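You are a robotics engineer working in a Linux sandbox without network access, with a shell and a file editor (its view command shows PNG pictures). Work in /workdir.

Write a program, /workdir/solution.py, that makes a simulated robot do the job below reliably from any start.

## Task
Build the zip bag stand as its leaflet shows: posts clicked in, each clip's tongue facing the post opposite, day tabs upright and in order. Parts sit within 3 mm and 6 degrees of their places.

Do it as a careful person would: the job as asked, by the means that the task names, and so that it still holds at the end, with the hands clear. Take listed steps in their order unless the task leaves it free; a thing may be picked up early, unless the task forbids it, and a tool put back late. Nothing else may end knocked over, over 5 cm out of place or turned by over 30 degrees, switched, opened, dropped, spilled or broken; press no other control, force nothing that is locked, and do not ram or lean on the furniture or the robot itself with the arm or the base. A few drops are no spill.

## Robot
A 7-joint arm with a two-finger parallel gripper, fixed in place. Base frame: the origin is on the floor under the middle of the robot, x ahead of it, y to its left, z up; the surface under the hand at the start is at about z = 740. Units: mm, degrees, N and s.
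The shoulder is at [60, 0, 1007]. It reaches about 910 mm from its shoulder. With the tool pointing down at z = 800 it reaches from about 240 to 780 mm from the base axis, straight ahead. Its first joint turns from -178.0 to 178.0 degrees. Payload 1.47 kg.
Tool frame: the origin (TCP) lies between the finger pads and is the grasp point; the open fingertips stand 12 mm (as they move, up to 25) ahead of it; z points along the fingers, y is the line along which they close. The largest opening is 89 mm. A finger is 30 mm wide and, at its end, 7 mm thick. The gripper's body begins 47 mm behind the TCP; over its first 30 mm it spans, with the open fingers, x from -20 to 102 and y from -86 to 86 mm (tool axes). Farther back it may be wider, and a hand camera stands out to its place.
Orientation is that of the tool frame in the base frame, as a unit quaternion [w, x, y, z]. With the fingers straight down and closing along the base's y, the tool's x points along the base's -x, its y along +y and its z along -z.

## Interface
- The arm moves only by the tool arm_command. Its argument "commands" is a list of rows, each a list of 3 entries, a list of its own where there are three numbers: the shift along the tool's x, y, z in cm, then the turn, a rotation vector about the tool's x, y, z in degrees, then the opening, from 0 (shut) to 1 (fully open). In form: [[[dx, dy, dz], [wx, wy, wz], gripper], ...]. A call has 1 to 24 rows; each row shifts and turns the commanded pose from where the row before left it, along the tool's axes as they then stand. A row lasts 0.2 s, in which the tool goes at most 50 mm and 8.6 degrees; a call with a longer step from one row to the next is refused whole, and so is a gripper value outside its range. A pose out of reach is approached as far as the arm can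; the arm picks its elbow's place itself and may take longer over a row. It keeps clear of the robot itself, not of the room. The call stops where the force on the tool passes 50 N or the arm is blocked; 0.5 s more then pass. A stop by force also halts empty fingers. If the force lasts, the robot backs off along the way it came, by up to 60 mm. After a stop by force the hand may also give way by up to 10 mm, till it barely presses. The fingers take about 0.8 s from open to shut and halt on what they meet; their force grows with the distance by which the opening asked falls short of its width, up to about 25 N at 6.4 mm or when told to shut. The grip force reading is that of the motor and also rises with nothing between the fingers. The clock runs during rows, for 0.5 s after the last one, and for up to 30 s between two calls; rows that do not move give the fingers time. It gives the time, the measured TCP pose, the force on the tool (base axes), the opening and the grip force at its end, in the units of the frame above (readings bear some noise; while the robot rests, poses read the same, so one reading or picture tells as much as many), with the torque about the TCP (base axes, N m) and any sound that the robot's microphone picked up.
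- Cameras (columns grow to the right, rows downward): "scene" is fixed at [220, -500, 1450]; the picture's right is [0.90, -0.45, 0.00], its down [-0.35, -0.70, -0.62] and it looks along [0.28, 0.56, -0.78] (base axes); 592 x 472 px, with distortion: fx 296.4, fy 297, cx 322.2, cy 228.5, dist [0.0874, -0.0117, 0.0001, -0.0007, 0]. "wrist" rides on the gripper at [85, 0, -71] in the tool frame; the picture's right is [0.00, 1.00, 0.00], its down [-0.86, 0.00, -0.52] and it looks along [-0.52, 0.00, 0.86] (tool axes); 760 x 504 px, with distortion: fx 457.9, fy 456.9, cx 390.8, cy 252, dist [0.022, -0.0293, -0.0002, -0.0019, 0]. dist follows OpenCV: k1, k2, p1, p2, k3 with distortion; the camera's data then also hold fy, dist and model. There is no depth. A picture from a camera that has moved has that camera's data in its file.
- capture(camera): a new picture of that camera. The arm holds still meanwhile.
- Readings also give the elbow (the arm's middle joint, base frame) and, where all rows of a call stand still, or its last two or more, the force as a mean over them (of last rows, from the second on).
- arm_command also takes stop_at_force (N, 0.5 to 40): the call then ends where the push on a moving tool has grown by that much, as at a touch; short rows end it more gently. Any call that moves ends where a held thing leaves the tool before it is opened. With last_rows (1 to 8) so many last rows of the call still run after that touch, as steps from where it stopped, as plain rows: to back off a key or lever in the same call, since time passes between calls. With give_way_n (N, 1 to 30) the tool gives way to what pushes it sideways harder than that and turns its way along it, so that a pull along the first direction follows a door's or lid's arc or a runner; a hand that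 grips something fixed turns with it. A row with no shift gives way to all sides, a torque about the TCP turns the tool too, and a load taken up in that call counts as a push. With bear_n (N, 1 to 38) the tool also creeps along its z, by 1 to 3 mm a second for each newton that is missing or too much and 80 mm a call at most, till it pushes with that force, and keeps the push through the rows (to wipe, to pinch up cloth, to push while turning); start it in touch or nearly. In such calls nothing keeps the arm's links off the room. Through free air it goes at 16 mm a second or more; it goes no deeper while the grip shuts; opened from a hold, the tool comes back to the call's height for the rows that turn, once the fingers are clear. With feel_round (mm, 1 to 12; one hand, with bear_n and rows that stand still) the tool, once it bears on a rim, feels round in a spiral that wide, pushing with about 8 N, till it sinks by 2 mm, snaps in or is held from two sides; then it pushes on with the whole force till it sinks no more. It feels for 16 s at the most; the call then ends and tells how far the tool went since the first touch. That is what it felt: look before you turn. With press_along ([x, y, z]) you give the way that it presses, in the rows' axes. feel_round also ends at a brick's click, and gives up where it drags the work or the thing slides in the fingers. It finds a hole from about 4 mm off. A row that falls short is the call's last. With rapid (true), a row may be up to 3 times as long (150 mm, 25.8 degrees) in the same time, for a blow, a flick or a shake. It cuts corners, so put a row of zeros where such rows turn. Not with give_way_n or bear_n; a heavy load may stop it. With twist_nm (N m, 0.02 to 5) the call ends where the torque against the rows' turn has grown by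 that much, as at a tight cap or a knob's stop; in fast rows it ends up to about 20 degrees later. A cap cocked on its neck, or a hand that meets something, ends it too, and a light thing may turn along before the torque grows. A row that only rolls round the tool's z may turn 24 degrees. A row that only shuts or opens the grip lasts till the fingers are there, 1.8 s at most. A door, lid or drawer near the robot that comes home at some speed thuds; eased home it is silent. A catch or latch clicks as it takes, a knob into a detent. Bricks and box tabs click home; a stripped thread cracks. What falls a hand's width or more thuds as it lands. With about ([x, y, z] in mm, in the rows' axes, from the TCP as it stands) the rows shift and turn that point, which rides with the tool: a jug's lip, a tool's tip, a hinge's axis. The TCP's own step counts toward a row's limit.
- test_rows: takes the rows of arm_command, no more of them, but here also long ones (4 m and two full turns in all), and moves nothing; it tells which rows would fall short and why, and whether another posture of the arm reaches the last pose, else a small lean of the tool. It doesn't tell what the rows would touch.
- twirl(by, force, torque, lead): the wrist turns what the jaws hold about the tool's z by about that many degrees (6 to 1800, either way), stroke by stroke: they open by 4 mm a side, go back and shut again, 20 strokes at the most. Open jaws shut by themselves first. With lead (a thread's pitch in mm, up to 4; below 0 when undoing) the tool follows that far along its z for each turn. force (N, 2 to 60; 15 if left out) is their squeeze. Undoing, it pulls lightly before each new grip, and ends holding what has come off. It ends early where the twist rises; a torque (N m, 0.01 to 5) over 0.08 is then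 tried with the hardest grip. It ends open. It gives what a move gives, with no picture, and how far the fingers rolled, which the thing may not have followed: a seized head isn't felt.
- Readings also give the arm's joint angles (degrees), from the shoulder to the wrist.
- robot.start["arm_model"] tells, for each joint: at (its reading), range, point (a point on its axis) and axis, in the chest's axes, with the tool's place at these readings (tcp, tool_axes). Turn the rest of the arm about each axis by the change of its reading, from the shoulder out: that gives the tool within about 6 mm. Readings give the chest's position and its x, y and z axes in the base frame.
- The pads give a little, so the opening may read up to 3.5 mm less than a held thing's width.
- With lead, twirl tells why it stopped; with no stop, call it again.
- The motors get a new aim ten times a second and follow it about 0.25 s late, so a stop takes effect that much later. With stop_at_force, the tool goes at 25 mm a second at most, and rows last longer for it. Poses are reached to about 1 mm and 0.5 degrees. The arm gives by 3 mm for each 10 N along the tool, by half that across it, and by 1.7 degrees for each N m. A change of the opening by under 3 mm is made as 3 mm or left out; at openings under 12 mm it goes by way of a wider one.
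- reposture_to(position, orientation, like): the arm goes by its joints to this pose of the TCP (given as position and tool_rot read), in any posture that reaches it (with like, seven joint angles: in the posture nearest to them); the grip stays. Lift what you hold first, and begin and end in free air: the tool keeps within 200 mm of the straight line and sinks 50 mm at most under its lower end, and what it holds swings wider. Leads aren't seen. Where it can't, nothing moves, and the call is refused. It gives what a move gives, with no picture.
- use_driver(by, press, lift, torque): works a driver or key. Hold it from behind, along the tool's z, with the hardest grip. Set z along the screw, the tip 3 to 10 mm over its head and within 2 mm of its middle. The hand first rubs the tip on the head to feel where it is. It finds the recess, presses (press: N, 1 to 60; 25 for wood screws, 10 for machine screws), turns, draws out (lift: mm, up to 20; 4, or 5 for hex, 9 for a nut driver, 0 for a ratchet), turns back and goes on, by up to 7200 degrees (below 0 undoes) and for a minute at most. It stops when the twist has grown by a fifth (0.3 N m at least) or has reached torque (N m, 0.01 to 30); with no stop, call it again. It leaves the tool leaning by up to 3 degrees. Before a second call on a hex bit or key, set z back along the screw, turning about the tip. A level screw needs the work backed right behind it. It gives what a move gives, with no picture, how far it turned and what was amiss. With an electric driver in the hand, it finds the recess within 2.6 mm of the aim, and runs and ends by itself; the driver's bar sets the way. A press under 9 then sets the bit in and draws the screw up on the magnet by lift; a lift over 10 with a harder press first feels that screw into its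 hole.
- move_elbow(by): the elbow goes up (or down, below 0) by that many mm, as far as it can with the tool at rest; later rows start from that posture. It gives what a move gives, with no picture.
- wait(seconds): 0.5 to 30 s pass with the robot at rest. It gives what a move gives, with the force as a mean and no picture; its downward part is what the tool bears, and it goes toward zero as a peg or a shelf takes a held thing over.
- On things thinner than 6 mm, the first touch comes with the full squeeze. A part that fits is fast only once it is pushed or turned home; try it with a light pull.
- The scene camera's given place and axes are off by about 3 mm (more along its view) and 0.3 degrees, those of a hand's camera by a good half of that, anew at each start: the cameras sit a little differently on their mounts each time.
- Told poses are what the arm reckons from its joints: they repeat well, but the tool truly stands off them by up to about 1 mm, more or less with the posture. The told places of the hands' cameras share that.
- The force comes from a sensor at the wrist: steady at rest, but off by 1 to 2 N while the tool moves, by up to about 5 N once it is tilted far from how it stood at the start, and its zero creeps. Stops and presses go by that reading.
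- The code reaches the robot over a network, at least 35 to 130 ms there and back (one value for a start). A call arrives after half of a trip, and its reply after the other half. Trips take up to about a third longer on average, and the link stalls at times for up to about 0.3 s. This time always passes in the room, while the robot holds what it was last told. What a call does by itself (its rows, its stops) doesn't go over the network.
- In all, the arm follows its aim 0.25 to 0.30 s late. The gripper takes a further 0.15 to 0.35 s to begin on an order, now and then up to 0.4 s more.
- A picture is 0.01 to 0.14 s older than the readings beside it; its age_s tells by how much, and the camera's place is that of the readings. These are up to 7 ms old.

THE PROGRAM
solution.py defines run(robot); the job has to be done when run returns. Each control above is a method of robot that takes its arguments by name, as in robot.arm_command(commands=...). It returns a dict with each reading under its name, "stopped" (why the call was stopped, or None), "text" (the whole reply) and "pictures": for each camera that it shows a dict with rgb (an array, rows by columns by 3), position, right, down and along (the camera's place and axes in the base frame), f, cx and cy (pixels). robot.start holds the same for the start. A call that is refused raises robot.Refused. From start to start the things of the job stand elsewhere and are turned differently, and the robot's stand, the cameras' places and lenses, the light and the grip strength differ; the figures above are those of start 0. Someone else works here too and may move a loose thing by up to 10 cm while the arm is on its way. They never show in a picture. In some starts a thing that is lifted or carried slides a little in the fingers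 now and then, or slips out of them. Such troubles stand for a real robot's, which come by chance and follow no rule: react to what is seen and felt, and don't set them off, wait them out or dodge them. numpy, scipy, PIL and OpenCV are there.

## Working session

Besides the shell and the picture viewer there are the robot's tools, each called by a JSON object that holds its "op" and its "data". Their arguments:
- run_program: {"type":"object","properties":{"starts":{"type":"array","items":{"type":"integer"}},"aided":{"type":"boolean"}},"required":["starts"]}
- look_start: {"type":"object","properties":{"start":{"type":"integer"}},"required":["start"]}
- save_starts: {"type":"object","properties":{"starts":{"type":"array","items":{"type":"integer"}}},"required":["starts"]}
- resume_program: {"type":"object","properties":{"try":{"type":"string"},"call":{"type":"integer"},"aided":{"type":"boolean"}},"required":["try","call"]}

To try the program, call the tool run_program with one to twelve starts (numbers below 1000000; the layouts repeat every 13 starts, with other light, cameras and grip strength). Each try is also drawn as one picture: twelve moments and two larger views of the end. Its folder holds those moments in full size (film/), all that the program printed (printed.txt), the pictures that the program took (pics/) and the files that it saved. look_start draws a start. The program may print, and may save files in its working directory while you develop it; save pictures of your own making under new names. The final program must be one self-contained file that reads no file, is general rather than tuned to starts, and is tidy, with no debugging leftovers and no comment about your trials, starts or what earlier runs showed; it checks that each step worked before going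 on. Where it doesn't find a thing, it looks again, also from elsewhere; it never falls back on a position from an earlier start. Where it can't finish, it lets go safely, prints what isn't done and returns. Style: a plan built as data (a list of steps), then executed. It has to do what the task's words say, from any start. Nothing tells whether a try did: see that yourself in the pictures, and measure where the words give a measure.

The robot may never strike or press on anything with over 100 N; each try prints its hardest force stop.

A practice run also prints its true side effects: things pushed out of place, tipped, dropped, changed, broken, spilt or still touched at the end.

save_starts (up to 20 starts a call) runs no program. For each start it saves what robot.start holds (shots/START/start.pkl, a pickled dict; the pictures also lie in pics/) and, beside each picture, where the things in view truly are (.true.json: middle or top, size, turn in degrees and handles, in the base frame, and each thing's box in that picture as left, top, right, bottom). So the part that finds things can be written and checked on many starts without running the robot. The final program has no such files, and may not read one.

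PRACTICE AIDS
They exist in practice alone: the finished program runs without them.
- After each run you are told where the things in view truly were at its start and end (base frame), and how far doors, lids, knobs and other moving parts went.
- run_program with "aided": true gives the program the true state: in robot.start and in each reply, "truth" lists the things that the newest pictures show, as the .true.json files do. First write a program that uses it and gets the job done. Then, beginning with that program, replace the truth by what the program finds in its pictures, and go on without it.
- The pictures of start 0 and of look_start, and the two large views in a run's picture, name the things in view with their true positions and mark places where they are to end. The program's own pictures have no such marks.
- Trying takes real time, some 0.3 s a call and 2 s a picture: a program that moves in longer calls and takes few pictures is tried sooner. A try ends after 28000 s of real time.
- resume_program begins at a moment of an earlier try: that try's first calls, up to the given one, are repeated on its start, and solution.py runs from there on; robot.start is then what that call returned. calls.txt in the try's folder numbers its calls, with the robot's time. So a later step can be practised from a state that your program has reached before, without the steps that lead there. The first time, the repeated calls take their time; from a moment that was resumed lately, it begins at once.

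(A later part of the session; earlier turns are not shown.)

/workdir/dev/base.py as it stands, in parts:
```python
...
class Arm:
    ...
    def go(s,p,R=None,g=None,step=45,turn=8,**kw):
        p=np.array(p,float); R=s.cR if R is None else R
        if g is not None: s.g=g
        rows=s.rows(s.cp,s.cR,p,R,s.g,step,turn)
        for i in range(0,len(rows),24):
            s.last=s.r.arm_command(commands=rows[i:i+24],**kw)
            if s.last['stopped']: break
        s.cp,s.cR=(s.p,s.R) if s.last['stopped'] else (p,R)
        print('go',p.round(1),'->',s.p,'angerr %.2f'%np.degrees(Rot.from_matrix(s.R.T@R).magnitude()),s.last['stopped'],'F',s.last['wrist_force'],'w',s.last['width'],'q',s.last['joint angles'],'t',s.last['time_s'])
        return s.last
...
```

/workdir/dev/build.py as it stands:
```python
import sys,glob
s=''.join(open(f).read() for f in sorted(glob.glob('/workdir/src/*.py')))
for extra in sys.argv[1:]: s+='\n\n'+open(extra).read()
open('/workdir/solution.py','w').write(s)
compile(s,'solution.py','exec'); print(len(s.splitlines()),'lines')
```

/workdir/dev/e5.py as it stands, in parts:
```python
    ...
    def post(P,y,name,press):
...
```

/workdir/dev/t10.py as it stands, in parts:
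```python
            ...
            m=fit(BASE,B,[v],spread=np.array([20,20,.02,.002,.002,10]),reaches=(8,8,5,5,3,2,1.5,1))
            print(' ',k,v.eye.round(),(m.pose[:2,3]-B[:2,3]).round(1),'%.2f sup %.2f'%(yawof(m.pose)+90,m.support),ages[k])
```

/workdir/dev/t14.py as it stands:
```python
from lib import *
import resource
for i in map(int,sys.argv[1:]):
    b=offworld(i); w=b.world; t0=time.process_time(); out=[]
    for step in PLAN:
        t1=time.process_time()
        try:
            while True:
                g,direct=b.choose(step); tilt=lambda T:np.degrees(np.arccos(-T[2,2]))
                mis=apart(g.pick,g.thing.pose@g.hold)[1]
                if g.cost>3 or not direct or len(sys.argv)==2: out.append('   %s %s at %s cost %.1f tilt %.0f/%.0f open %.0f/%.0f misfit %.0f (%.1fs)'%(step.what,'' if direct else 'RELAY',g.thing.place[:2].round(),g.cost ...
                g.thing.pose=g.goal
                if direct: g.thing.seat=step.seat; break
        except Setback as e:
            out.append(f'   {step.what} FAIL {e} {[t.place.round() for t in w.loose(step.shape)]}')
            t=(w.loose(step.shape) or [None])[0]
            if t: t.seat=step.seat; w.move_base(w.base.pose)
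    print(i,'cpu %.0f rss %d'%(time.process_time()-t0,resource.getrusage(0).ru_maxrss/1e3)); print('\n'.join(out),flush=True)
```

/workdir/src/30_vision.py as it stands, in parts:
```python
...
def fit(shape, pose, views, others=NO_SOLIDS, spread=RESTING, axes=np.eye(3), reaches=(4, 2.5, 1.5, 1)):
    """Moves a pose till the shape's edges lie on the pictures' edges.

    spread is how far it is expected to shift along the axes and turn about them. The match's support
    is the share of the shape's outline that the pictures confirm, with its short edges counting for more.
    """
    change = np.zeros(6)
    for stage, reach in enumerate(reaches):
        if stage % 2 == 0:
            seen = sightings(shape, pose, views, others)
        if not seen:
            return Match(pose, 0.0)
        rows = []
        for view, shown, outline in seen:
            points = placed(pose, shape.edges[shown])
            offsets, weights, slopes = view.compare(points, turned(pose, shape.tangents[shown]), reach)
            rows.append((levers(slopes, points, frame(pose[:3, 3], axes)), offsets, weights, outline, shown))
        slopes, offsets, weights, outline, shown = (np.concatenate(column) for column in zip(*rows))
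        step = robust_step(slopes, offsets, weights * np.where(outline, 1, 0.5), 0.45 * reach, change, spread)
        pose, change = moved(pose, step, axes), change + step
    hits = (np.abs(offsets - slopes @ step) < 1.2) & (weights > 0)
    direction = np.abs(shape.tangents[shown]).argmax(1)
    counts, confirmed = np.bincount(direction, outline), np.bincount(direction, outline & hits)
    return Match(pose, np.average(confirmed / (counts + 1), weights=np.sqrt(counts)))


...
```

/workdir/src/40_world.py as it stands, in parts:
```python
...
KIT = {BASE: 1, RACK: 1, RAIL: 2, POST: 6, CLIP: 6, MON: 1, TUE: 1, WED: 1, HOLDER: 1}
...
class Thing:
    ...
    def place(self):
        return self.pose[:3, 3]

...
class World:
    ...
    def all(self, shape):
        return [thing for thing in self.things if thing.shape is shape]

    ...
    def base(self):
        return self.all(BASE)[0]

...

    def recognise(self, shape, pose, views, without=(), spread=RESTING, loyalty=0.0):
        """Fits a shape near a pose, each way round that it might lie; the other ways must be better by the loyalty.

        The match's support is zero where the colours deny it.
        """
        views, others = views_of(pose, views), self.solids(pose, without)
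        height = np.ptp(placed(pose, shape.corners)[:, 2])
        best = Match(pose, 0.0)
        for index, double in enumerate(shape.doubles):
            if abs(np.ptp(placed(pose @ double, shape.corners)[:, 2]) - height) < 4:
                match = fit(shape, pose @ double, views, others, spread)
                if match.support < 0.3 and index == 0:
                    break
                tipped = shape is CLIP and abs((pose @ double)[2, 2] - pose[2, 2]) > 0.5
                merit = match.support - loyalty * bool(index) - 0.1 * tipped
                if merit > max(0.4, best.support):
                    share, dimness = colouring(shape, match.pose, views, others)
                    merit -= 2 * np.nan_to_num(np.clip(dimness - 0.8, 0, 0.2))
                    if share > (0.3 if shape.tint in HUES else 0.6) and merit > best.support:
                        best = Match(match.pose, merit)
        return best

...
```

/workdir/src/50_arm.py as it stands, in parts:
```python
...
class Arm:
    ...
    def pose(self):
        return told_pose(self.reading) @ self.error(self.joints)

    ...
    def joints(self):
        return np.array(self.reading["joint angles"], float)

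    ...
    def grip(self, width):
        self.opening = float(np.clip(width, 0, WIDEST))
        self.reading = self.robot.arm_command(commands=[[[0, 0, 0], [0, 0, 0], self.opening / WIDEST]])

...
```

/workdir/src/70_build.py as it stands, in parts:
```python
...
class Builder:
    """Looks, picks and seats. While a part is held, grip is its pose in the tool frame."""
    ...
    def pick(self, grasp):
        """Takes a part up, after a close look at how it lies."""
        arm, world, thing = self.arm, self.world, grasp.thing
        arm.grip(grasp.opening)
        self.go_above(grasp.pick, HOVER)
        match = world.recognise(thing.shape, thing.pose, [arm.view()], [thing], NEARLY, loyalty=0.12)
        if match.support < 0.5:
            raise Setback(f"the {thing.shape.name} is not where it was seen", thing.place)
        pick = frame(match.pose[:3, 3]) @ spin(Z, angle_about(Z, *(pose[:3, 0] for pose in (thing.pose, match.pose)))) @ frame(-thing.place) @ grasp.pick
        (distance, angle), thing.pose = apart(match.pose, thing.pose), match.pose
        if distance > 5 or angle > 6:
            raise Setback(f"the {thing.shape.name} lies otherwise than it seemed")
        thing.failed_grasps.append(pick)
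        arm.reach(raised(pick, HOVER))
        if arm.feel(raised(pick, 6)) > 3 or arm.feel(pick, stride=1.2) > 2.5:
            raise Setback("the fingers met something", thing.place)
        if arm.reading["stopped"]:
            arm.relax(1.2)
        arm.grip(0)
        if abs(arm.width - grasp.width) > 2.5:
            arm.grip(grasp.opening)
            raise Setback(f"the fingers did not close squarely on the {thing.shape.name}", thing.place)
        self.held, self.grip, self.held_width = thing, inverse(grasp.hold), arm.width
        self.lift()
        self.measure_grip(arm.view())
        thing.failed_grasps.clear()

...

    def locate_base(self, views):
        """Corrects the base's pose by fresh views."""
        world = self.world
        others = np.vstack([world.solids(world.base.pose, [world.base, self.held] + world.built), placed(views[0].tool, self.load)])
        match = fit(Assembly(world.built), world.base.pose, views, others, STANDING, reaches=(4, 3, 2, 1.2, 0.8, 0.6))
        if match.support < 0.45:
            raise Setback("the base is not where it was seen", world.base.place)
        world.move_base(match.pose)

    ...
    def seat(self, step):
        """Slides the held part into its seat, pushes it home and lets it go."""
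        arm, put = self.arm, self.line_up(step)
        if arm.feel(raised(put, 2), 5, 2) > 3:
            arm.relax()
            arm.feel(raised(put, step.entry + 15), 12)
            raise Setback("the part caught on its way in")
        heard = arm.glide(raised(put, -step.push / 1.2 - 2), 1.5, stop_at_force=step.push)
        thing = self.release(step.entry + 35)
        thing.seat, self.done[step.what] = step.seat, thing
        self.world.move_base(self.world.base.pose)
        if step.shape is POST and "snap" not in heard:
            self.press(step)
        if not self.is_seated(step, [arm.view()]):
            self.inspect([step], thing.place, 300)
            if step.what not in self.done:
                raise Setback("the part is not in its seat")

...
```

View /workdir/start0/pics/000_scene.png

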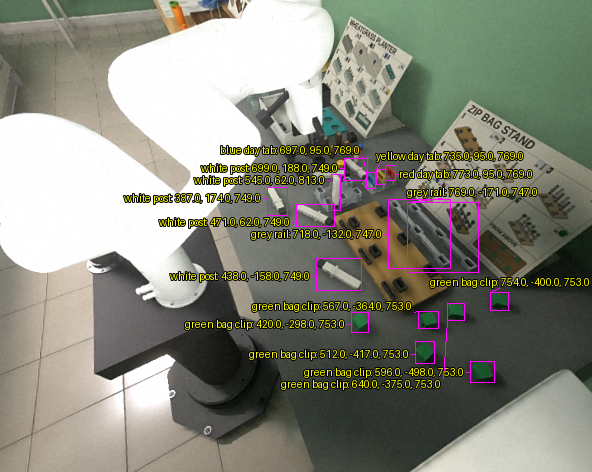

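```bash
cd /workdir && (python3 dev/t14.py 1 2 3 4 5 6 > tmp/a.txt 2>&1 &) ; timeout 570 python3 dev/t14.py 7 8 9 10 11 12 > tmp/b.txt 2>&1; sleep 5; cat tmp/a.txt tmp/b.txt
```

```text
1 cpu 44 rss 188
   back right post RELAY at [471. 284.] cost -0.2 tilt 3/2 open 36/22 misfit 0 (6.6s)
   front left post RELAY at [675. 270.] cost 0.3 tilt 3/2 open 36/22 misfit 0 (5.0s)
   front middle post RELAY at [396.  32.] cost 0.4 tilt 17/17 open 36/22 misfit 0 (3.8s)
   front middle post  at [ 360. -180.] cost 3.0 tilt 47/45 open 36/22 misfit 0 (4.6s)
   front right post  at [830. 282.] cost 7.7 tilt 32/60 open 76/22 misfit 42 (2.2s)
2 cpu 33 rss 188
   back middle post  at [376. -19.] cost 3.1 tilt 32/60 open 36/22 misfit 0 (2.0s)
   back right post  at [ 376. -230.] cost 3.5 tilt 32/60 open 36/22 misfit 0 (1.7s)
   front left post  at [842.  32.] cost 6.9 tilt 33/60 open 76/22 misfit 42 (2.1s)
   front middle post RELAY at [636.  90.] cost 2.7 tilt 32/32 open 28/22 misfit 0 (4.4s)
   front right post  at [713.  66.] cost 3.0 tilt 32/60 open 36/22 misfit 0 (0.4s)
   front rail  at [ 775. -249.] cost 3.6 tilt 15/15 open 28/14 misfit 0 (0.5s)
   front right clip  at [ 609. -580.] cost 4.6 tilt 15/15 open 41/27 misfit 0 (0.9s)
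3 cpu 32 rss 188
   back right post  at [347. -19.] cost 4.2 tilt 32/60 open 36/22 misfit 0 (1.5s)
   front left post  at [753. -78.] cost 4.2 tilt 32/60 open 36/22 misfit 0 (1.0s)
   front middle post RELAY at [775.  89.] cost 0.6 tilt 13/13 open 36/22 misfit 0 (3.5s)
   front middle post  at [360.   0.] cost 4.9 tilt 17/75 open 36/22 misfit 0 (4.3s)
   front right post FAIL no post can be taken [array([829., -36., 750.])]
   front rail  at [ 787. -281.] cost 4.2 tilt 17/15 open 30/14 misfit 7 (0.4s)
4 cpu 32 rss 188
   back middle post  at [883.  50.] cost 3.4 tilt 32/60 open 36/22 misfit 0 (1.7s)
   back right post  at [439. 108.] cost 3.7 tilt 32/60 open 36/22 misfit 0 (1.3s)
   front left post  at [817. 176.] cost 4.0 tilt 47/45 open 28/22 misfit 0 (2.2s)
   front middle post RELAY at [740.  20.] cost 0.9 tilt 2/2 open 36/22 misfit 0 (3.6s)
   front right post RELAY at [605. 185.] cost -0.3 tilt 2/2 open 36/22 misfit 0 (1.5s)
7 cpu 26 rss 189
   front left post  at [399.  68.] cost 3.7 tilt 32/60 open 36/22 misfit 0 (1.1s)
   front middle post  at [564. 293.] cost 4.0 tilt 33/60 open 36/22 misfit 0 (0.7s)
   front right post  at [781. 130.] cost 6.2 tilt 18/75 open 28/22 misfit 0 (0.4s)
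8 cpu 26 rss 189
   front left post  at [601. 202.] cost 4.9 tilt 30/60 open 28/22 misfit 0 (1.0s)
   front middle post  at [668. 182.] cost 3.1 tilt 32/60 open 36/22 misfit 0 (0.7s)
   front right post  at [733. 161.] cost 4.2 tilt 18/75 open 36/22 misfit 0 (0.3s)
9 cpu 28 rss 189
   front left post  at [ 408. -150.] cost 3.6 tilt 47/45 open 36/22 misfit 0 (1.0s)
   front middle post  at [654. 179.] cost 4.4 tilt 18/75 open 36/22 misfit 0 (0.8s)
   front right post  at [701.  18.] cost 7.4 tilt 30/60 open 36/22 misfit 0 (2.0s)
10 cpu 36 rss 189
   back middle post  at [422.  16.] cost 4.0 tilt 33/60 open 36/22 misfit 0 (1.7s)
   back right post  at [495. 143.] cost 3.7 tilt 33/60 open 28/22 misfit 0 (1.3s)
   front left post RELAY at [552. 202.] cost -0.7 tilt 3/2 open 36/22 misfit 0 (4.9s)
   front middle post RELAY at [815. 209.] cost 0.6 tilt 28/28 open 36/22 misfit 0 (3.3s)
   front right post RELAY at [835. 102.] cost 0.6 tilt 28/28 open 36/22 misfit 0 (1.5s)
   front right post  at [360. 200.] cost 3.5 tilt 32/60 open 36/22 misfit 0 (2.0s)
11 cpu 34 rss 189
   front left post RELAY at [600. 204.] cost 1.3 tilt 3/2 open 28/22 misfit 0 (6.0s)
   front left post  at [360. 240.] cost 3.8 tilt 47/45 open 36/22 misfit 0 (7.2s)
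   front middle post  at [702. 199.] cost 6.7 tilt 30/60 open 28/22 misfit 0 (0.7s)
   front right post  at [866. 218.] cost 10.1 tilt 47/45 open 76/22 misfit 42 (1.7s)
12 cpu 25 rss 189
   front left post  at [485.  -2.] cost 3.9 tilt 32/60 open 28/22 misfit 0 (0.9s)
   front middle post  at [708. -17.] cost 6.4 tilt 48/45 open 28/22 misfit 0 (0.7s)
   front right post  at [646. 290.] cost 5.7 tilt 17/75 open 28/22 misfit 0 (0.4s)
```

```bash
cd /workdir && cat > dev/x_log.py <<'EOF'
import pickle,time,json,functools,resource,traceback
np.set_printoptions(suppress=True,linewidth=200,precision=1)
_LOG=open('log.txt','a'); _S=dict(depth=0,t=0.0,n=0,pic=0,truth=[])
def log(*a): print('%6.1f c%-4d'%(_S['t'],_S['n']),'  '*_S['depth'],*a,file=_LOG,flush=True)
def _p(T): return '%s r%s'%(T[:3,3].round(1),Rotation.from_matrix(T[:3,:3]).as_rotvec(degrees=True).round(1))
def _d(A,B):
    return 'd%s r%s'%((B[:3,3]-A[:3,3]).round(2).tolist(),Rotation.from_matrix(B[:3,:3]@A[:3,:3].T).as_rotvec(degrees=True).round(1).tolist())
def _wrap(cls,name,pre=None,post=None):
    f=getattr(cls,name)
    @functools.wraps(f)
    def g(self,*a,**k):
        st=pre(self,*a,**k) if pre else None
        if isinstance(st,str): log(name,st)
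        _S['depth']+=1
        try: r=f(self,*a,**k)
        except Setback as e:
            if not getattr(e,'logged',0): log('!!',name,'SETBACK',e); e.logged=1
            raise
        finally: _S['depth']-=1
        if post:
            s=post(self,r,st,*a,**k)
            if s: log(name,'->',s)
        return r
    setattr(cls,name,g)
def _save(b,name):
    w=b.world; th=w.things
    pickle.dump(dict(things=[(t.shape.name,t.pose,t.seat) for t in th],clutter=w.clutter,walls=w.walls,errors=b.arm.errors,done={k:th.index(v) for k,v in b.done.items() if v in th},n=_S['n'],joints=b.arm.joints),open(name,'wb'))
_tilt=lambda T:np.degrees(np.arccos(np.clip(-T[2,2],-1,1)))
def _do(b,s):
    _save(b,'w_%s.pkl'%s.what.replace(' ','_')); return '======== '+s.what+' cpu %.0f rss %d'%(time.process_time(),resource.getrusage(0).ru_maxrss/1e3)
_wrap(Builder,'do',_do)
_wrap(Builder,'survey',lambda b:'',lambda b,r,st:'%s err %s base %s'%({s.name:len(b.world.all(s)) for s in KIT if len(b.world.all(s))!=KIT[s]},np.round(b.arm.errors,2).tolist(),_p(b.world.base.pose)))
_wrap(Builder,'choose',None,lambda b,r,st,s:'%s at %s cost %.1f tilt %.0f/%.0f open %.0f/%.0f'%('direct' if r[1] else 'RELAY',r[0].thing.place.round(),r[0].cost,_tilt(r[0].pick),_tilt(r[0].goal@r[0].hold),r[0].opening,r[0].width))
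for _n in 'pick lift lay_down line_up seat press inspect recover withdraw release'.split():
    if hasattr(Builder,_n): _wrap(Builder,_n,lambda b,*a,**k:'')
_wrap(Builder,'rescan',lambda b,a,*r:str(a.round().tolist()),lambda b,r,st,*a:'%s'%({s.name:len(b.world.all(s)) for s in KIT if len(b.world.all(s))!=KIT[s]}))
_wrap(Builder,'measure_grip',lambda b,*a,**k:b.grip.copy(),lambda b,r,st,*a,**k:'pic %d sup %.2f '%(_S['pic'],_S.get('sup',0))+_d(st,b.grip))
_wrap(Builder,'locate_base',lambda b,*a,**k:b.world.base.pose.copy(),lambda b,r,st,*a,**k:'sup %.2f '%_S.get('sup',0)+_d(st,b.world.base.pose))
_wrap(Builder,'is_seated',None,lambda b,r,st,s,*a,**k:'%s %s %s'%(s.what,r,_S.get('rec')))
def _rec(w,r,st,shape,pose,views,*a,**k):
    _S['rec']='sup %.2f '%r.support+_d(pose,r.pose)
    if len(views)==1 and a and a[0] and a[0][0].seat is None: return 'pic %d %s '%(_S['pic'],shape.name)+_S['rec']
_wrap(World,'recognise',None,_rec)
_fit=fit
def fit(*a,**k):
    m=_fit(*a,**k); _S['sup']=m.support; return m
def _gl(a,r,st,target,*s,**k):
    rd=a.reading
    if k or rd['stopped'] or r.strip('[]None'):
        return 'short %s F%s w%.1f %s %s %s'%((target[:3,3]-a.pose[:3,3]).round(1),np.array(rd['wrist_force']),a.width,k,'STOP '+str(rd['stopped'])[:50] if rd['stopped'] else '',r if r.strip('[]None') else '')
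_wrap(Arm,'glide',None,_gl)
_wrap(Arm,'grip',None,lambda a,r,st,w:'%.1f: %.1f F%s'%(w,a.width,np.array(a.reading['wrist_force'])))
_wrap(Arm,'reach',None,lambda a,r,st,t,*s:None if r else 'FAILED '+_d(a.pose,t)+a.reading['text'][:200])
class _Proxy:
    def __init__(s,robot): s.r=robot; s.Refused=robot.Refused; s.start=robot.start
    def __getattr__(s,n):
        def f(**k):
            _S['n']+=1
            try: o=getattr(s.r,n)(**k)
            except s.Refused as e:
                log('refused',n,np.round(k.get('like',0)),str(e)[:100]); raise
            _S['t']=o.get('time_s',_S['t']); _S['last']=o
            if o.get('pictures'): _S['pic']+=1
            if n=='capture':
                v=_S['b'].arm
                print(json.dumps(dict(pic=_S['pic'],joints=v.joints.tolist(),width=v.width,truth=o.get('truth'))),file=open('caps.jsonl','a'))
            if n!='arm_command' and (o.get('heard') or o.get('stopped')): log(n,o.get('heard'),o.get('stopped'))
            return o
        return f
_init=Builder.__init__
def _binit(b,robot): _init(b,robot); _S['b']=b
Builder.__init__=_binit
_run=run
def run(robot):
    try: _run(_Proxy(robot))
    except Exception: log(traceback.format_exc()); raise
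    finally: log('END cpu %.0f rss %d'%(time.process_time(),resource.getrusage(0).ru_maxrss/1e3)); _save(_S['b'],'w_end.pkl')
EOF
python3 dev/build.py dev/x_log.py; cat tmp/a.txt | tail -15
```

```text
1617 lines
   front middle post  at [360.   0.] cost 4.9 tilt 17/75 open 36/22 misfit 0 (4.3s)
   front right post FAIL no post can be taken [array([829., -36., 750.])]
   front rail  at [ 787. -281.] cost 4.2 tilt 17/15 open 30/14 misfit 7 (0.4s)
4 cpu 32 rss 188
   back middle post  at [883.  50.] cost 3.4 tilt 32/60 open 36/22 misfit 0 (1.7s)
   back right post  at [439. 108.] cost 3.7 tilt 32/60 open 36/22 misfit 0 (1.3s)
   front left post  at [817. 176.] cost 4.0 tilt 47/45 open 28/22 misfit 0 (2.2s)
   front middle post RELAY at [740.  20.] cost 0.9 tilt 2/2 open 36/22 misfit 0 (3.6s)
   front right post RELAY at [605. 185.] cost -0.3 tilt 2/2 open 36/22 misfit 0 (1.5s)
5 cpu 42 rss 188
   front right post RELAY at [473. -31.] cost 0.6 tilt 2/2 open 28/22 misfit 0 (1.5s)
   front rail  at [ 776. -250.] cost 3.2 tilt 7/0 open 30/14 misfit 7 (0.5s)
   front left clip  at [ 621. -539.] cost 3.1 tilt 15/15 open 41/27 misfit 0 (3.6s)
   front middle clip  at [ 713. -423.] cost 7.1 tilt 33/30 open 44/27 misfit 14 (11.6s)
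   front right clip RELAY at [ 772. -460.] cost 5.2 tilt 30/30 open 45/29 misfit 15 (3.8s)
```

{"op": "run_program", "data": {"starts": [0], "aided": true}}

```text
start 0: the program ran to its end; ended at 1632 s after 1347 calls; force stops 0; side effects: none; picture: runs/011_start0/film.png
truly, at the start (base frame, mm): grey rail middle [718.0, -132.0, 747.0], turned -91.0 degrees; grey rail middle [769.0, -171.0, 747.0], turned -89.0 degrees; green bag clip middle [567.0, -364.0, 753.0], turned -13.0 degrees; green bag clip middle [754.0, -400.0, 753.0], turned 47.0 degrees; green bag clip middle [596.0, -498.0, 753.0], turned -105.0 degrees; green bag clip middle [640.0, -375.0, 753.0], turned 146.0 degrees; green bag clip middle [512.0, -417.0, 753.0], turned -169.0 degrees; green bag clip middle [420.0, -298.0, 753.0], turned 96.0 degrees; yellow day tab middle [735.0, 95.0, 769.0], turned -90.0 degrees; red day tab middle [773.0, 95.0, 769.0], turned -90.0 degrees; blue day tab middle [697.0, 95.0, 769.0], turned -90.0 degrees; white post middle [699.0, 188.0, 749.0], turned -174.0 degrees; white post middle [471.0, 62.0, 749.0], turned -150.0 degrees; white post middle [545.0, 62.0, 813.0], turned 87.0 degrees; white post middle [387.0, 174.0, 749.0], turned 180.0 degrees; white post middle [438.0, -158.0, 749.0], turned 30.0 degrees
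truly, at the end (base frame, mm): grey rail middle [718.0, -132.0, 747.0], turned -91.0 degrees; grey rail middle [769.0, -171.0, 747.0], turned -89.0 degrees; green bag clip middle [567.0, -364.0, 753.0], turned -13.0 degrees; green bag clip middle [754.0, -400.0, 753.0], turned 47.0 degrees; green bag clip middle [596.0, -498.0, 753.0], turned -105.0 degrees; green bag clip middle [640.0, -375.0, 753.0], turned 146.0 degrees; green bag clip middle [512.0, -417.0, 753.0], turned -169.0 degrees; green bag clip middle [355.0, -300.0, 753.0], turned 121.0 degrees; yellow day tab middle [735.0, 95.0, 769.0], turned -90.0 degrees; red day tab middle [773.0, 95.0, 769.0], turned -90.0 degrees; blue day tab middle [697.0, 95.0, 769.0], turned -90.0 degrees; white post middle [461.0, -156.0, 823.0], turned 91.0 degrees; white post middle [557.0, -154.0, 823.0], turned 91.0 degrees; white post middle [555.0, -39.0, 823.0], turned 91.0 degrees; white post middle [559.0, -269.0, 823.0], turned 91.0 degrees; white post middle [459.0, -41.0, 823.0], turned 91.0 degrees
back left post: the part caught on its way in
back left post: the part caught on its way in
front middle post: the part is not in its seat
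front middle post: the part caught on its way in
front middle post: the part caught on its way in
front middle post: the part caught on its way in
front middle post: the part caught on its way in
front middle post: the part caught on its way in
front middle post: the part caught on its way in
front middle post: the part caught on its way in
front middle post: the part caught on its way in
front right post: no post can be taken
front right post: no post can be taken
front right post: no post can be taken
front right post: no post can be taken
front right post: no post can be taken
front right post: no post can be taken
front right post: no post can be taken
front right post: no post can be taken
front right post: no post can be taken
front right post: no post can be taken
Giving up: the front right post could not be put in
Not done: front right post, back rail, front rail, back left clip, back middle clip, back right clip, front left clip, front middle clip, front right clip, MON tab, TUE tab, WED tab
```

```bash
cd /workdir && wc -l runs/011_start0/log.txt && head -150 runs/011_start0/log.txt | cut -c1-230
```

```text
410 runs/011_start0/log.txt
   0.0 c0     survey 
   3.0 c2       grip -> 0.0: 0.0 F[ 0.1 -0.1 -0.1]
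   6.5 c5       refused reposture_to [-69. -46.  21. 144.  44.  65. -66.] it found no way there; nothing moved
  52.2 c53      grip -> 0.0: 0.0 F[ 0.5 -0.3  0.9]
  67.4 c70      grip -> 0.0: 0.0 F[ 0.5 -0.3  0.7]
  87.8 c90    survey -> {} err [0.0, -0.06, -0.05, 0.0, 0.0, -0.03, 0.0, 0.73, 1.41, 0.2, 0.06, -0.04, -0.01] base [ 592.8 -150.1  740. ] r[ -0.   -0.  -90.1]
  87.8 c90    do ======== back left post cpu 28 rss 352
  87.8 c90      choose -> direct at [545.  62. 812.] cost 0.2 tilt 0/0 open 36/22
  87.8 c90      pick 
 113.8 c91        grip -> 36.0: 35.9 F[0.  0.1 0.1]
 117.6 c93        recognise -> pic 43 post sup 0.71 d[-0.38, -0.24, -0.02] r[-0.0, 0.1, -0.0]
 123.7 c95        glide -> short [ 0.  -0.1 -0.6] F[0.1 0.1 0.1] w35.9 {'stop_at_force': 4}  
 125.3 c96        glide -> short [-0.1 -0.3 -0.3] F[0.3 0.2 0.1] w35.9 {'stop_at_force': 4}  
 126.7 c97        grip -> 0.0: 22.1 F[0.  0.1 0.1]
 126.7 c97        lift 
 130.5 c98          glide -> short [ 0.1  0.2 -1.3] F[ 0.   0.1 -0.4] w22.1 {'stop_at_force': 10}  
 130.5 c99        measure_grip -> pic 44 sup 0.38 d[-0.19, 0.26, -0.14] r[-0.2, -0.0, 0.0]
 130.5 c99      seat 
 130.5 c99        line_up 
 136.1 c101         glide -> short [ 0.6 -0.8  0.4] F[ 0.   0.  -0.1] w22.1 {'stop_at_force': 4}  
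 136.1 c102         measure_grip -> pic 45 sup 0.80 d[0.11, 0.03, -0.19] r[0.0, 0.0, -0.0]
 136.1 c102         locate_base -> sup 0.83 d[-0.03, -0.29, 0.0] r[-0.0, -0.0, 0.1]
 139.5 c104       glide -> short [ -0.2   0.3 -14.6] F[-0.3 -0.1  0.2] w22.1 {'stop_at_force': 5} STOP stopped in row 9: the force on the tool changed by 
 142.5 c106       glide -> short [ 0.2 -0.3 -0.2] F[ 0.   0.  -0.3] w22.1 {'stop_at_force': 12}  
 142.5 c106       !! seat SETBACK the part caught on its way in
 142.5 c106     recover 
 144.3 c108       glide -> short [-0.2 -0.1 -0.5] F[ 0.1  0.1 -0.4] w22.1 {'stop_at_force': 12}  
 144.3 c108     seat 
 144.3 c108       line_up 
 147.4 c110         glide -> short [ 0.1 -0.4  1.2] F[ 0.1  0.1 -0.2] w22.1 {'stop_at_force': 4}  
 147.4 c111         measure_grip -> pic 46 sup 0.77 d[-0.18, -0.02, 0.26] r[0.1, 0.2, -0.0]
 147.4 c111         locate_base -> sup 0.86 d[0.06, -0.39, 0.02] r[-0.0, -0.0, 0.0]
 150.9 c113       glide -> short [ -0.1  -0.3 -13.6] F[-0.1  0.  -0.1] w22.1 {'stop_at_force': 5} STOP stopped in row 9: the force on the tool changed by 
 154.0 c115       glide -> short [ 0.1 -0.7 -0.6] F[ 0.1  0.  -0.1] w22.1 {'stop_at_force': 12}  
 154.0 c115       !! seat SETBACK the part caught on its way in
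 154.0 c115     recover 
 155.8 c117       glide -> short [0.  0.  0.4] F[ 0.  -0.2 -0.1] w22.1 {'stop_at_force': 12}  
 155.8 c117     seat 
 155.8 c117       line_up 
 158.9 c119         glide -> short [-0.3 -0.1  0.7] F[ 0.   0.  -0.3] w22.1 {'stop_at_force': 4}  
 158.9 c120         measure_grip -> pic 47 sup 0.80 d[0.05, -0.01, -0.03] r[0.1, -0.2, -0.0]
 158.9 c120         locate_base -> sup 0.84 d[-0.26, 0.18, 0.14] r[-0.0, -0.0, 0.0]
 163.3 c122       glide -> short [-0.  -0.1  0.6] F[ 0.2  0.1 -0.3] w22.1 {'stop_at_force': 5}  
 166.8 c123       glide -> short [ -0.9   0.1 -21.2] F[-1.6 -0.8  1.1] w22.1 {'stop_at_force': 24} STOP stopped in row 15: the force on the tool changed b snap
 166.8 c123       release 
 169.3 c125         grip -> 32.1: 31.9 F[0.3 0.  0.2]
 172.3 c126         glide -> short [ 0.7 -0.1  0.1] F[0.4 0.1 0.3] w31.9 {'stop_at_force': 8}  
 172.3 c127       is_seated -> back left post True sup 0.77 d[0.07, -0.02, 0.29] r[0.0, -0.4, 0.0]
 172.3 c127   do ======== back middle post cpu 32 rss 352
 172.3 c127     choose -> direct at [471.  62. 749.] cost 1.5 tilt 48/45 open 36/22
 172.3 c127     pick 
 174.9 c128       grip -> 36.0: 35.9 F[0.1 0.1 0.1]
 179.5 c131       recognise -> pic 49 post sup 0.77 d[-0.0, -0.02, -0.04] r[-0.0, -0.0, 0.0]
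 185.6 c133       glide -> short [-0.3  1.6 -0. ] F[ 0.7  1.1 -0.3] w35.9 {'stop_at_force': 4}  
 187.4 c134       glide -> short [-0.6  1.4 -0.2] F[ 0.6  1.1 -0.1] w35.9 {'stop_at_force': 4}  
 188.9 c135       grip -> 0.0: 22.1 F[0.6 1.1 0. ]
 188.9 c135       lift 
 192.5 c136         glide -> short [ 0.1  0.8 -0.3] F[ 0.7  1.1 -0.6] w22.1 {'stop_at_force': 10}  
 192.5 c137       measure_grip -> pic 50 sup 0.83 d[-1.72, 0.21, 0.3] r[0.2, -0.1, -0.2]
 192.5 c137     seat 
 192.5 c137       line_up 
 200.6 c140         glide -> short [-0.2  0.1 -0.2] F[ 0.7 -0.4  1.2] w22.1 {'stop_at_force': 4}  
 200.6 c141         measure_grip -> pic 51 sup 0.89 d[0.2, 0.05, -0.39] r[-0.0, 1.3, 0.0]
 200.6 c141         locate_base -> sup 0.96 d[0.42, 0.72, 0.09] r[0.0, 0.0, -0.3]
 205.0 c143       glide -> short [-0.2  0.1  0.3] F[ 0.4 -0.7  1.1] w22.1 {'stop_at_force': 5}  
 208.4 c144       glide -> short [ -1.5   0.1 -21.1] F[ 0.3 -1.4  1.7] w22.1 {'stop_at_force': 24} STOP stopped in row 14: the force on the tool changed b snap
 208.4 c144       release 
 210.6 c146         grip -> 32.1: 31.9 F[ 0.9 -0.5  1.3]
 213.6 c147         glide -> short [-0.6  0.2  0.7] F[ 0.8 -0.5  1.2] w31.9 {'stop_at_force': 8}  
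 213.6 c148       is_seated -> back middle post True sup 0.87 d[0.56, -0.16, 0.17] r[0.0, 0.2, -0.0]
 213.6 c148   do ======== back right post cpu 35 rss 352
 213.6 c148     choose -> direct at [387. 173. 748.] cost 1.5 tilt 48/45 open 36/22
 213.6 c148     pick 
 216.3 c149       grip -> 36.0: 35.9 F[ 0.8 -0.5  1.3]
 224.9 c154       recognise -> pic 53 post sup 0.78 d[0.57, 0.41, 0.01] r[0.0, -0.0, -0.2]
 231.0 c156       glide -> short [-0.1 -1.1  0.1] F[ 0.2  1.9 -0.9] w35.9 {'stop_at_force': 4}  
 232.8 c157       glide -> short [ 0.3 -1.   0. ] F[ 0.2  2.  -0.9] w35.9 {'stop_at_force': 4}  
 234.2 c158       grip -> 0.0: 22.1 F[ 0.1  1.9 -0.7]
 234.2 c158       lift 
 237.8 c159         glide -> short [ 0.1 -0.2 -0.5] F[ 0.2  1.9 -1.3] w22.1 {'stop_at_force': 10}  
 237.8 c160       measure_grip -> pic 54 sup 0.78 d[1.28, 0.36, 0.15] r[0.0, -3.3, -0.0]
 237.8 c160     seat 
 237.8 c160       line_up 
 246.2 c164         glide -> short [-0.2  0.1  0.3] F[ 0.8 -0.4  1. ] w22.1 {'stop_at_force': 4}  
 246.2 c165         measure_grip -> pic 55 sup 0.88 d[0.36, 0.0, -0.44] r[0.1, 1.3, -0.1]
 246.2 c165         locate_base -> sup 0.87 d[0.21, 0.05, 0.05] r[0.0, 0.0, -0.2]
 250.6 c167       glide -> short [-0.7 -0.1 -0.1] F[ 0.8 -0.7  1.9] w22.1 {'stop_at_force': 5}  
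 253.9 c168       glide -> short [  0.4   0.1 -21.9] F[-3.4  0.4  2.7] w22.1 {'stop_at_force': 24} STOP stopped in row 14: the force on the tool changed b snap
 253.9 c168       release 
 256.1 c170         grip -> 32.1: 31.9 F[ 0.7 -0.5  1.2]
 259.1 c171         glide -> short [ 0.  -0.6  0.2] F[ 0.8 -0.5  1.4] w31.9 {'stop_at_force': 8}  
 259.1 c172       is_seated -> back right post True sup 0.84 d[1.18, -0.23, 0.19] r[0.0, 0.6, 0.1]
 259.1 c172   do ======== front left post cpu 37 rss 352
 259.1 c172     choose -> direct at [ 438. -158.  749.] cost 2.9 tilt 47/45 open 36/22
 259.1 c172     pick 
 261.5 c173       grip -> 36.0: 35.9 F[ 0.7 -0.4  1.3]
 269.9 c177       recognise -> pic 57 post sup 0.70 d[0.79, -0.25, -0.0] r[-0.0, -0.0, 0.0]
 276.2 c179       glide -> short [ 0.4 -0.8 -0.2] F[-0.5 -0.5  0.9] w35.9 {'stop_at_force': 4}  
 277.8 c180       glide -> short [ 0.2 -0.7 -0.5] F[-0.6 -0.6  1. ] w35.9 {'stop_at_force': 4}  
 279.3 c181       grip -> 0.0: 22.1 F[-0.5 -0.5  0.8]
 279.3 c181       lift 
 282.9 c182         glide -> short [-0.3 -0.7 -0.4] F[-0.4 -0.5  0.5] w22.1 {'stop_at_force': 10}  
 282.9 c183       measure_grip -> pic 58 sup 0.83 d[-1.43, -0.06, 0.08] r[0.1, -0.8, -0.1]
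 282.9 c183     seat 
 282.9 c183       line_up 
 287.1 c186         refused reposture_to [ 18. -15. -12. 140. 147. -13.  35.] it found no way there; nothing moved
 287.1 c187         refused reposture_to [ 18. -15. -12. 140. 147. -13.  35.] it found no way there; nothing moved
 287.1 c188         refused reposture_to [ 51.  -9. -48. 129. 149. -15.  28.] it found no way there; nothing moved
 287.1 c189         refused reposture_to [-125.   15.  131.  120.  151.  -28.   24.] it found no way there; nothing moved
 295.1 c191         glide -> short [-0.1 -0.3 -0.3] F[ 1.  -0.5  1. ] w22.1 {'stop_at_force': 4}  
 295.1 c192         measure_grip -> pic 59 sup 0.91 d[-0.76, 0.24, 1.04] r[0.1, 2.1, -0.1]
 295.1 c192         locate_base -> sup 0.87 d[0.2, -0.14, -0.05] r[-0.0, -0.0, 0.3]
 299.6 c194       glide -> short [ 0.2  0.1 -0.3] F[ 0.6 -0.5  1.2] w22.1 {'stop_at_force': 5}  
 302.3 c195       glide -> short [ -1.5   0.1 -21.8] F[ 1.  -0.7  1.6] w22.1 {'stop_at_force': 24} STOP stopped in row 11: the force on the tool changed b snap
 302.3 c195       release 
 304.5 c197         grip -> 32.1: 31.9 F[ 0.9 -0.5  1.3]
 307.5 c198         glide -> short [-0.7  0.2  0.3] F[ 1.  -0.7  1.1] w31.9 {'stop_at_force': 8}  
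 307.5 c199       is_seated -> front left post True sup 0.84 d[0.12, 0.01, 0.41] r[-0.0, 0.7, 0.1]
 307.5 c199   do ======== front middle post cpu 39 rss 352
 307.5 c199     choose -> direct at [607. 205. 749.] cost 5.4 tilt 32/60 open 28/22
 307.5 c199     pick 
 309.7 c200       grip -> 28.0: 27.9 F[ 0.8 -0.4  1.3]
 315.5 c203       recognise -> pic 61 post sup 0.75 d[0.17, 0.01, -0.08] r[0.0, 0.1, -0.1]
 321.6 c205       glide -> short [-0.3  0.2  1.2] F[0.8 0.  0.7] w27.9 {'stop_at_force': 4}  
 323.2 c206       glide -> short [-0.5 -0.1  0.7] F[0.7 0.  0.7] w27.9 {'stop_at_force': 4}  
 324.4 c207       grip -> 0.0: 22.1 F[ 0.7 -0.3  1.3]
 324.4 c207       lift 
 328.0 c208         glide -> short [-0.4  0.5  1.2] F[ 0.8 -0.1  0.4] w22.1 {'stop_at_force': 10}  
 328.0 c209       measure_grip -> pic 62 sup 0.17 d[12.45, 0.11, 18.45] r[0.1, 24.0, 0.0]
 328.0 c209     seat 
 328.0 c209       line_up 
 336.9 c214         glide -> short [-0.2  0.4  0.4] F[ 0.8 -0.5  0.8] w22.1 {'stop_at_force': 4}  
 336.9 c215         measure_grip -> pic 63 sup 0.79 d[0.52, 0.03, -0.68] r[0.0, -1.5, 0.0]
 336.9 c215         locate_base -> sup 0.87 d[-0.51, -0.38, -0.11] r[0.0, -0.0, 0.1]
 341.2 c217       glide -> short [-0.3 -0.3 -0.1] F[ 0.9 -0.2  0.9] w22.1 {'stop_at_force': 5}  
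 345.2 c218       glide -> short [1.1 0.2 0.8] F[-1.  -0.2  1.8] w22.1 {'stop_at_force': 24}  
 345.2 c218       release 
 347.5 c220         grip -> 32.1: 31.9 F[ 0.7 -0.4  1.1]
 350.5 c221         glide -> short [-0.2  0.1 -0.4] F[ 0.8 -0.5  0.9] w31.9 {'stop_at_force': 8}  
 350.5 c221       press 
 352.0 c222         grip -> 0.0: 0.0 F[ 0.8 -0.5  1.2]
 359.0 c224         glide -> short [-0.5 -0.1  0.1] F[0.2 0.1 0.3] w0.0 {'stop_at_force': 4}  
 363.1 c225         glide -> short [-0.4 -0.2  0.2] F[0.5 0.1 0.1] w0.0 {'stop_at_force': 33.599999999999994}  
 365.3 c228       is_seated -> front middle post False sup 0.00 d[0.0, 0.0, 0.0] r[0.0, 0.0, 0.0]
 365.3 c228       inspect 
 366.2 c229         grip -> 0.0: 0.0 F[ 0.5 -0.1  0.1]
 380.4 c239         locate_base -> sup 0.71 d[-0.08, 0.15, -0.22] r[0.0, 0.0, 0.0]
 380.4 c239         is_seated -> front middle post False sup 0.00 d[0.0, 0.0, 0.0] r[0.0, 0.0, 0.0]
 380.4 c239         rescan [[407.0, -300.0], [707.0, -0.0]]
 381.6 c240           grip -> 0.0: 0.0 F[0.4 0.  0. ]
```

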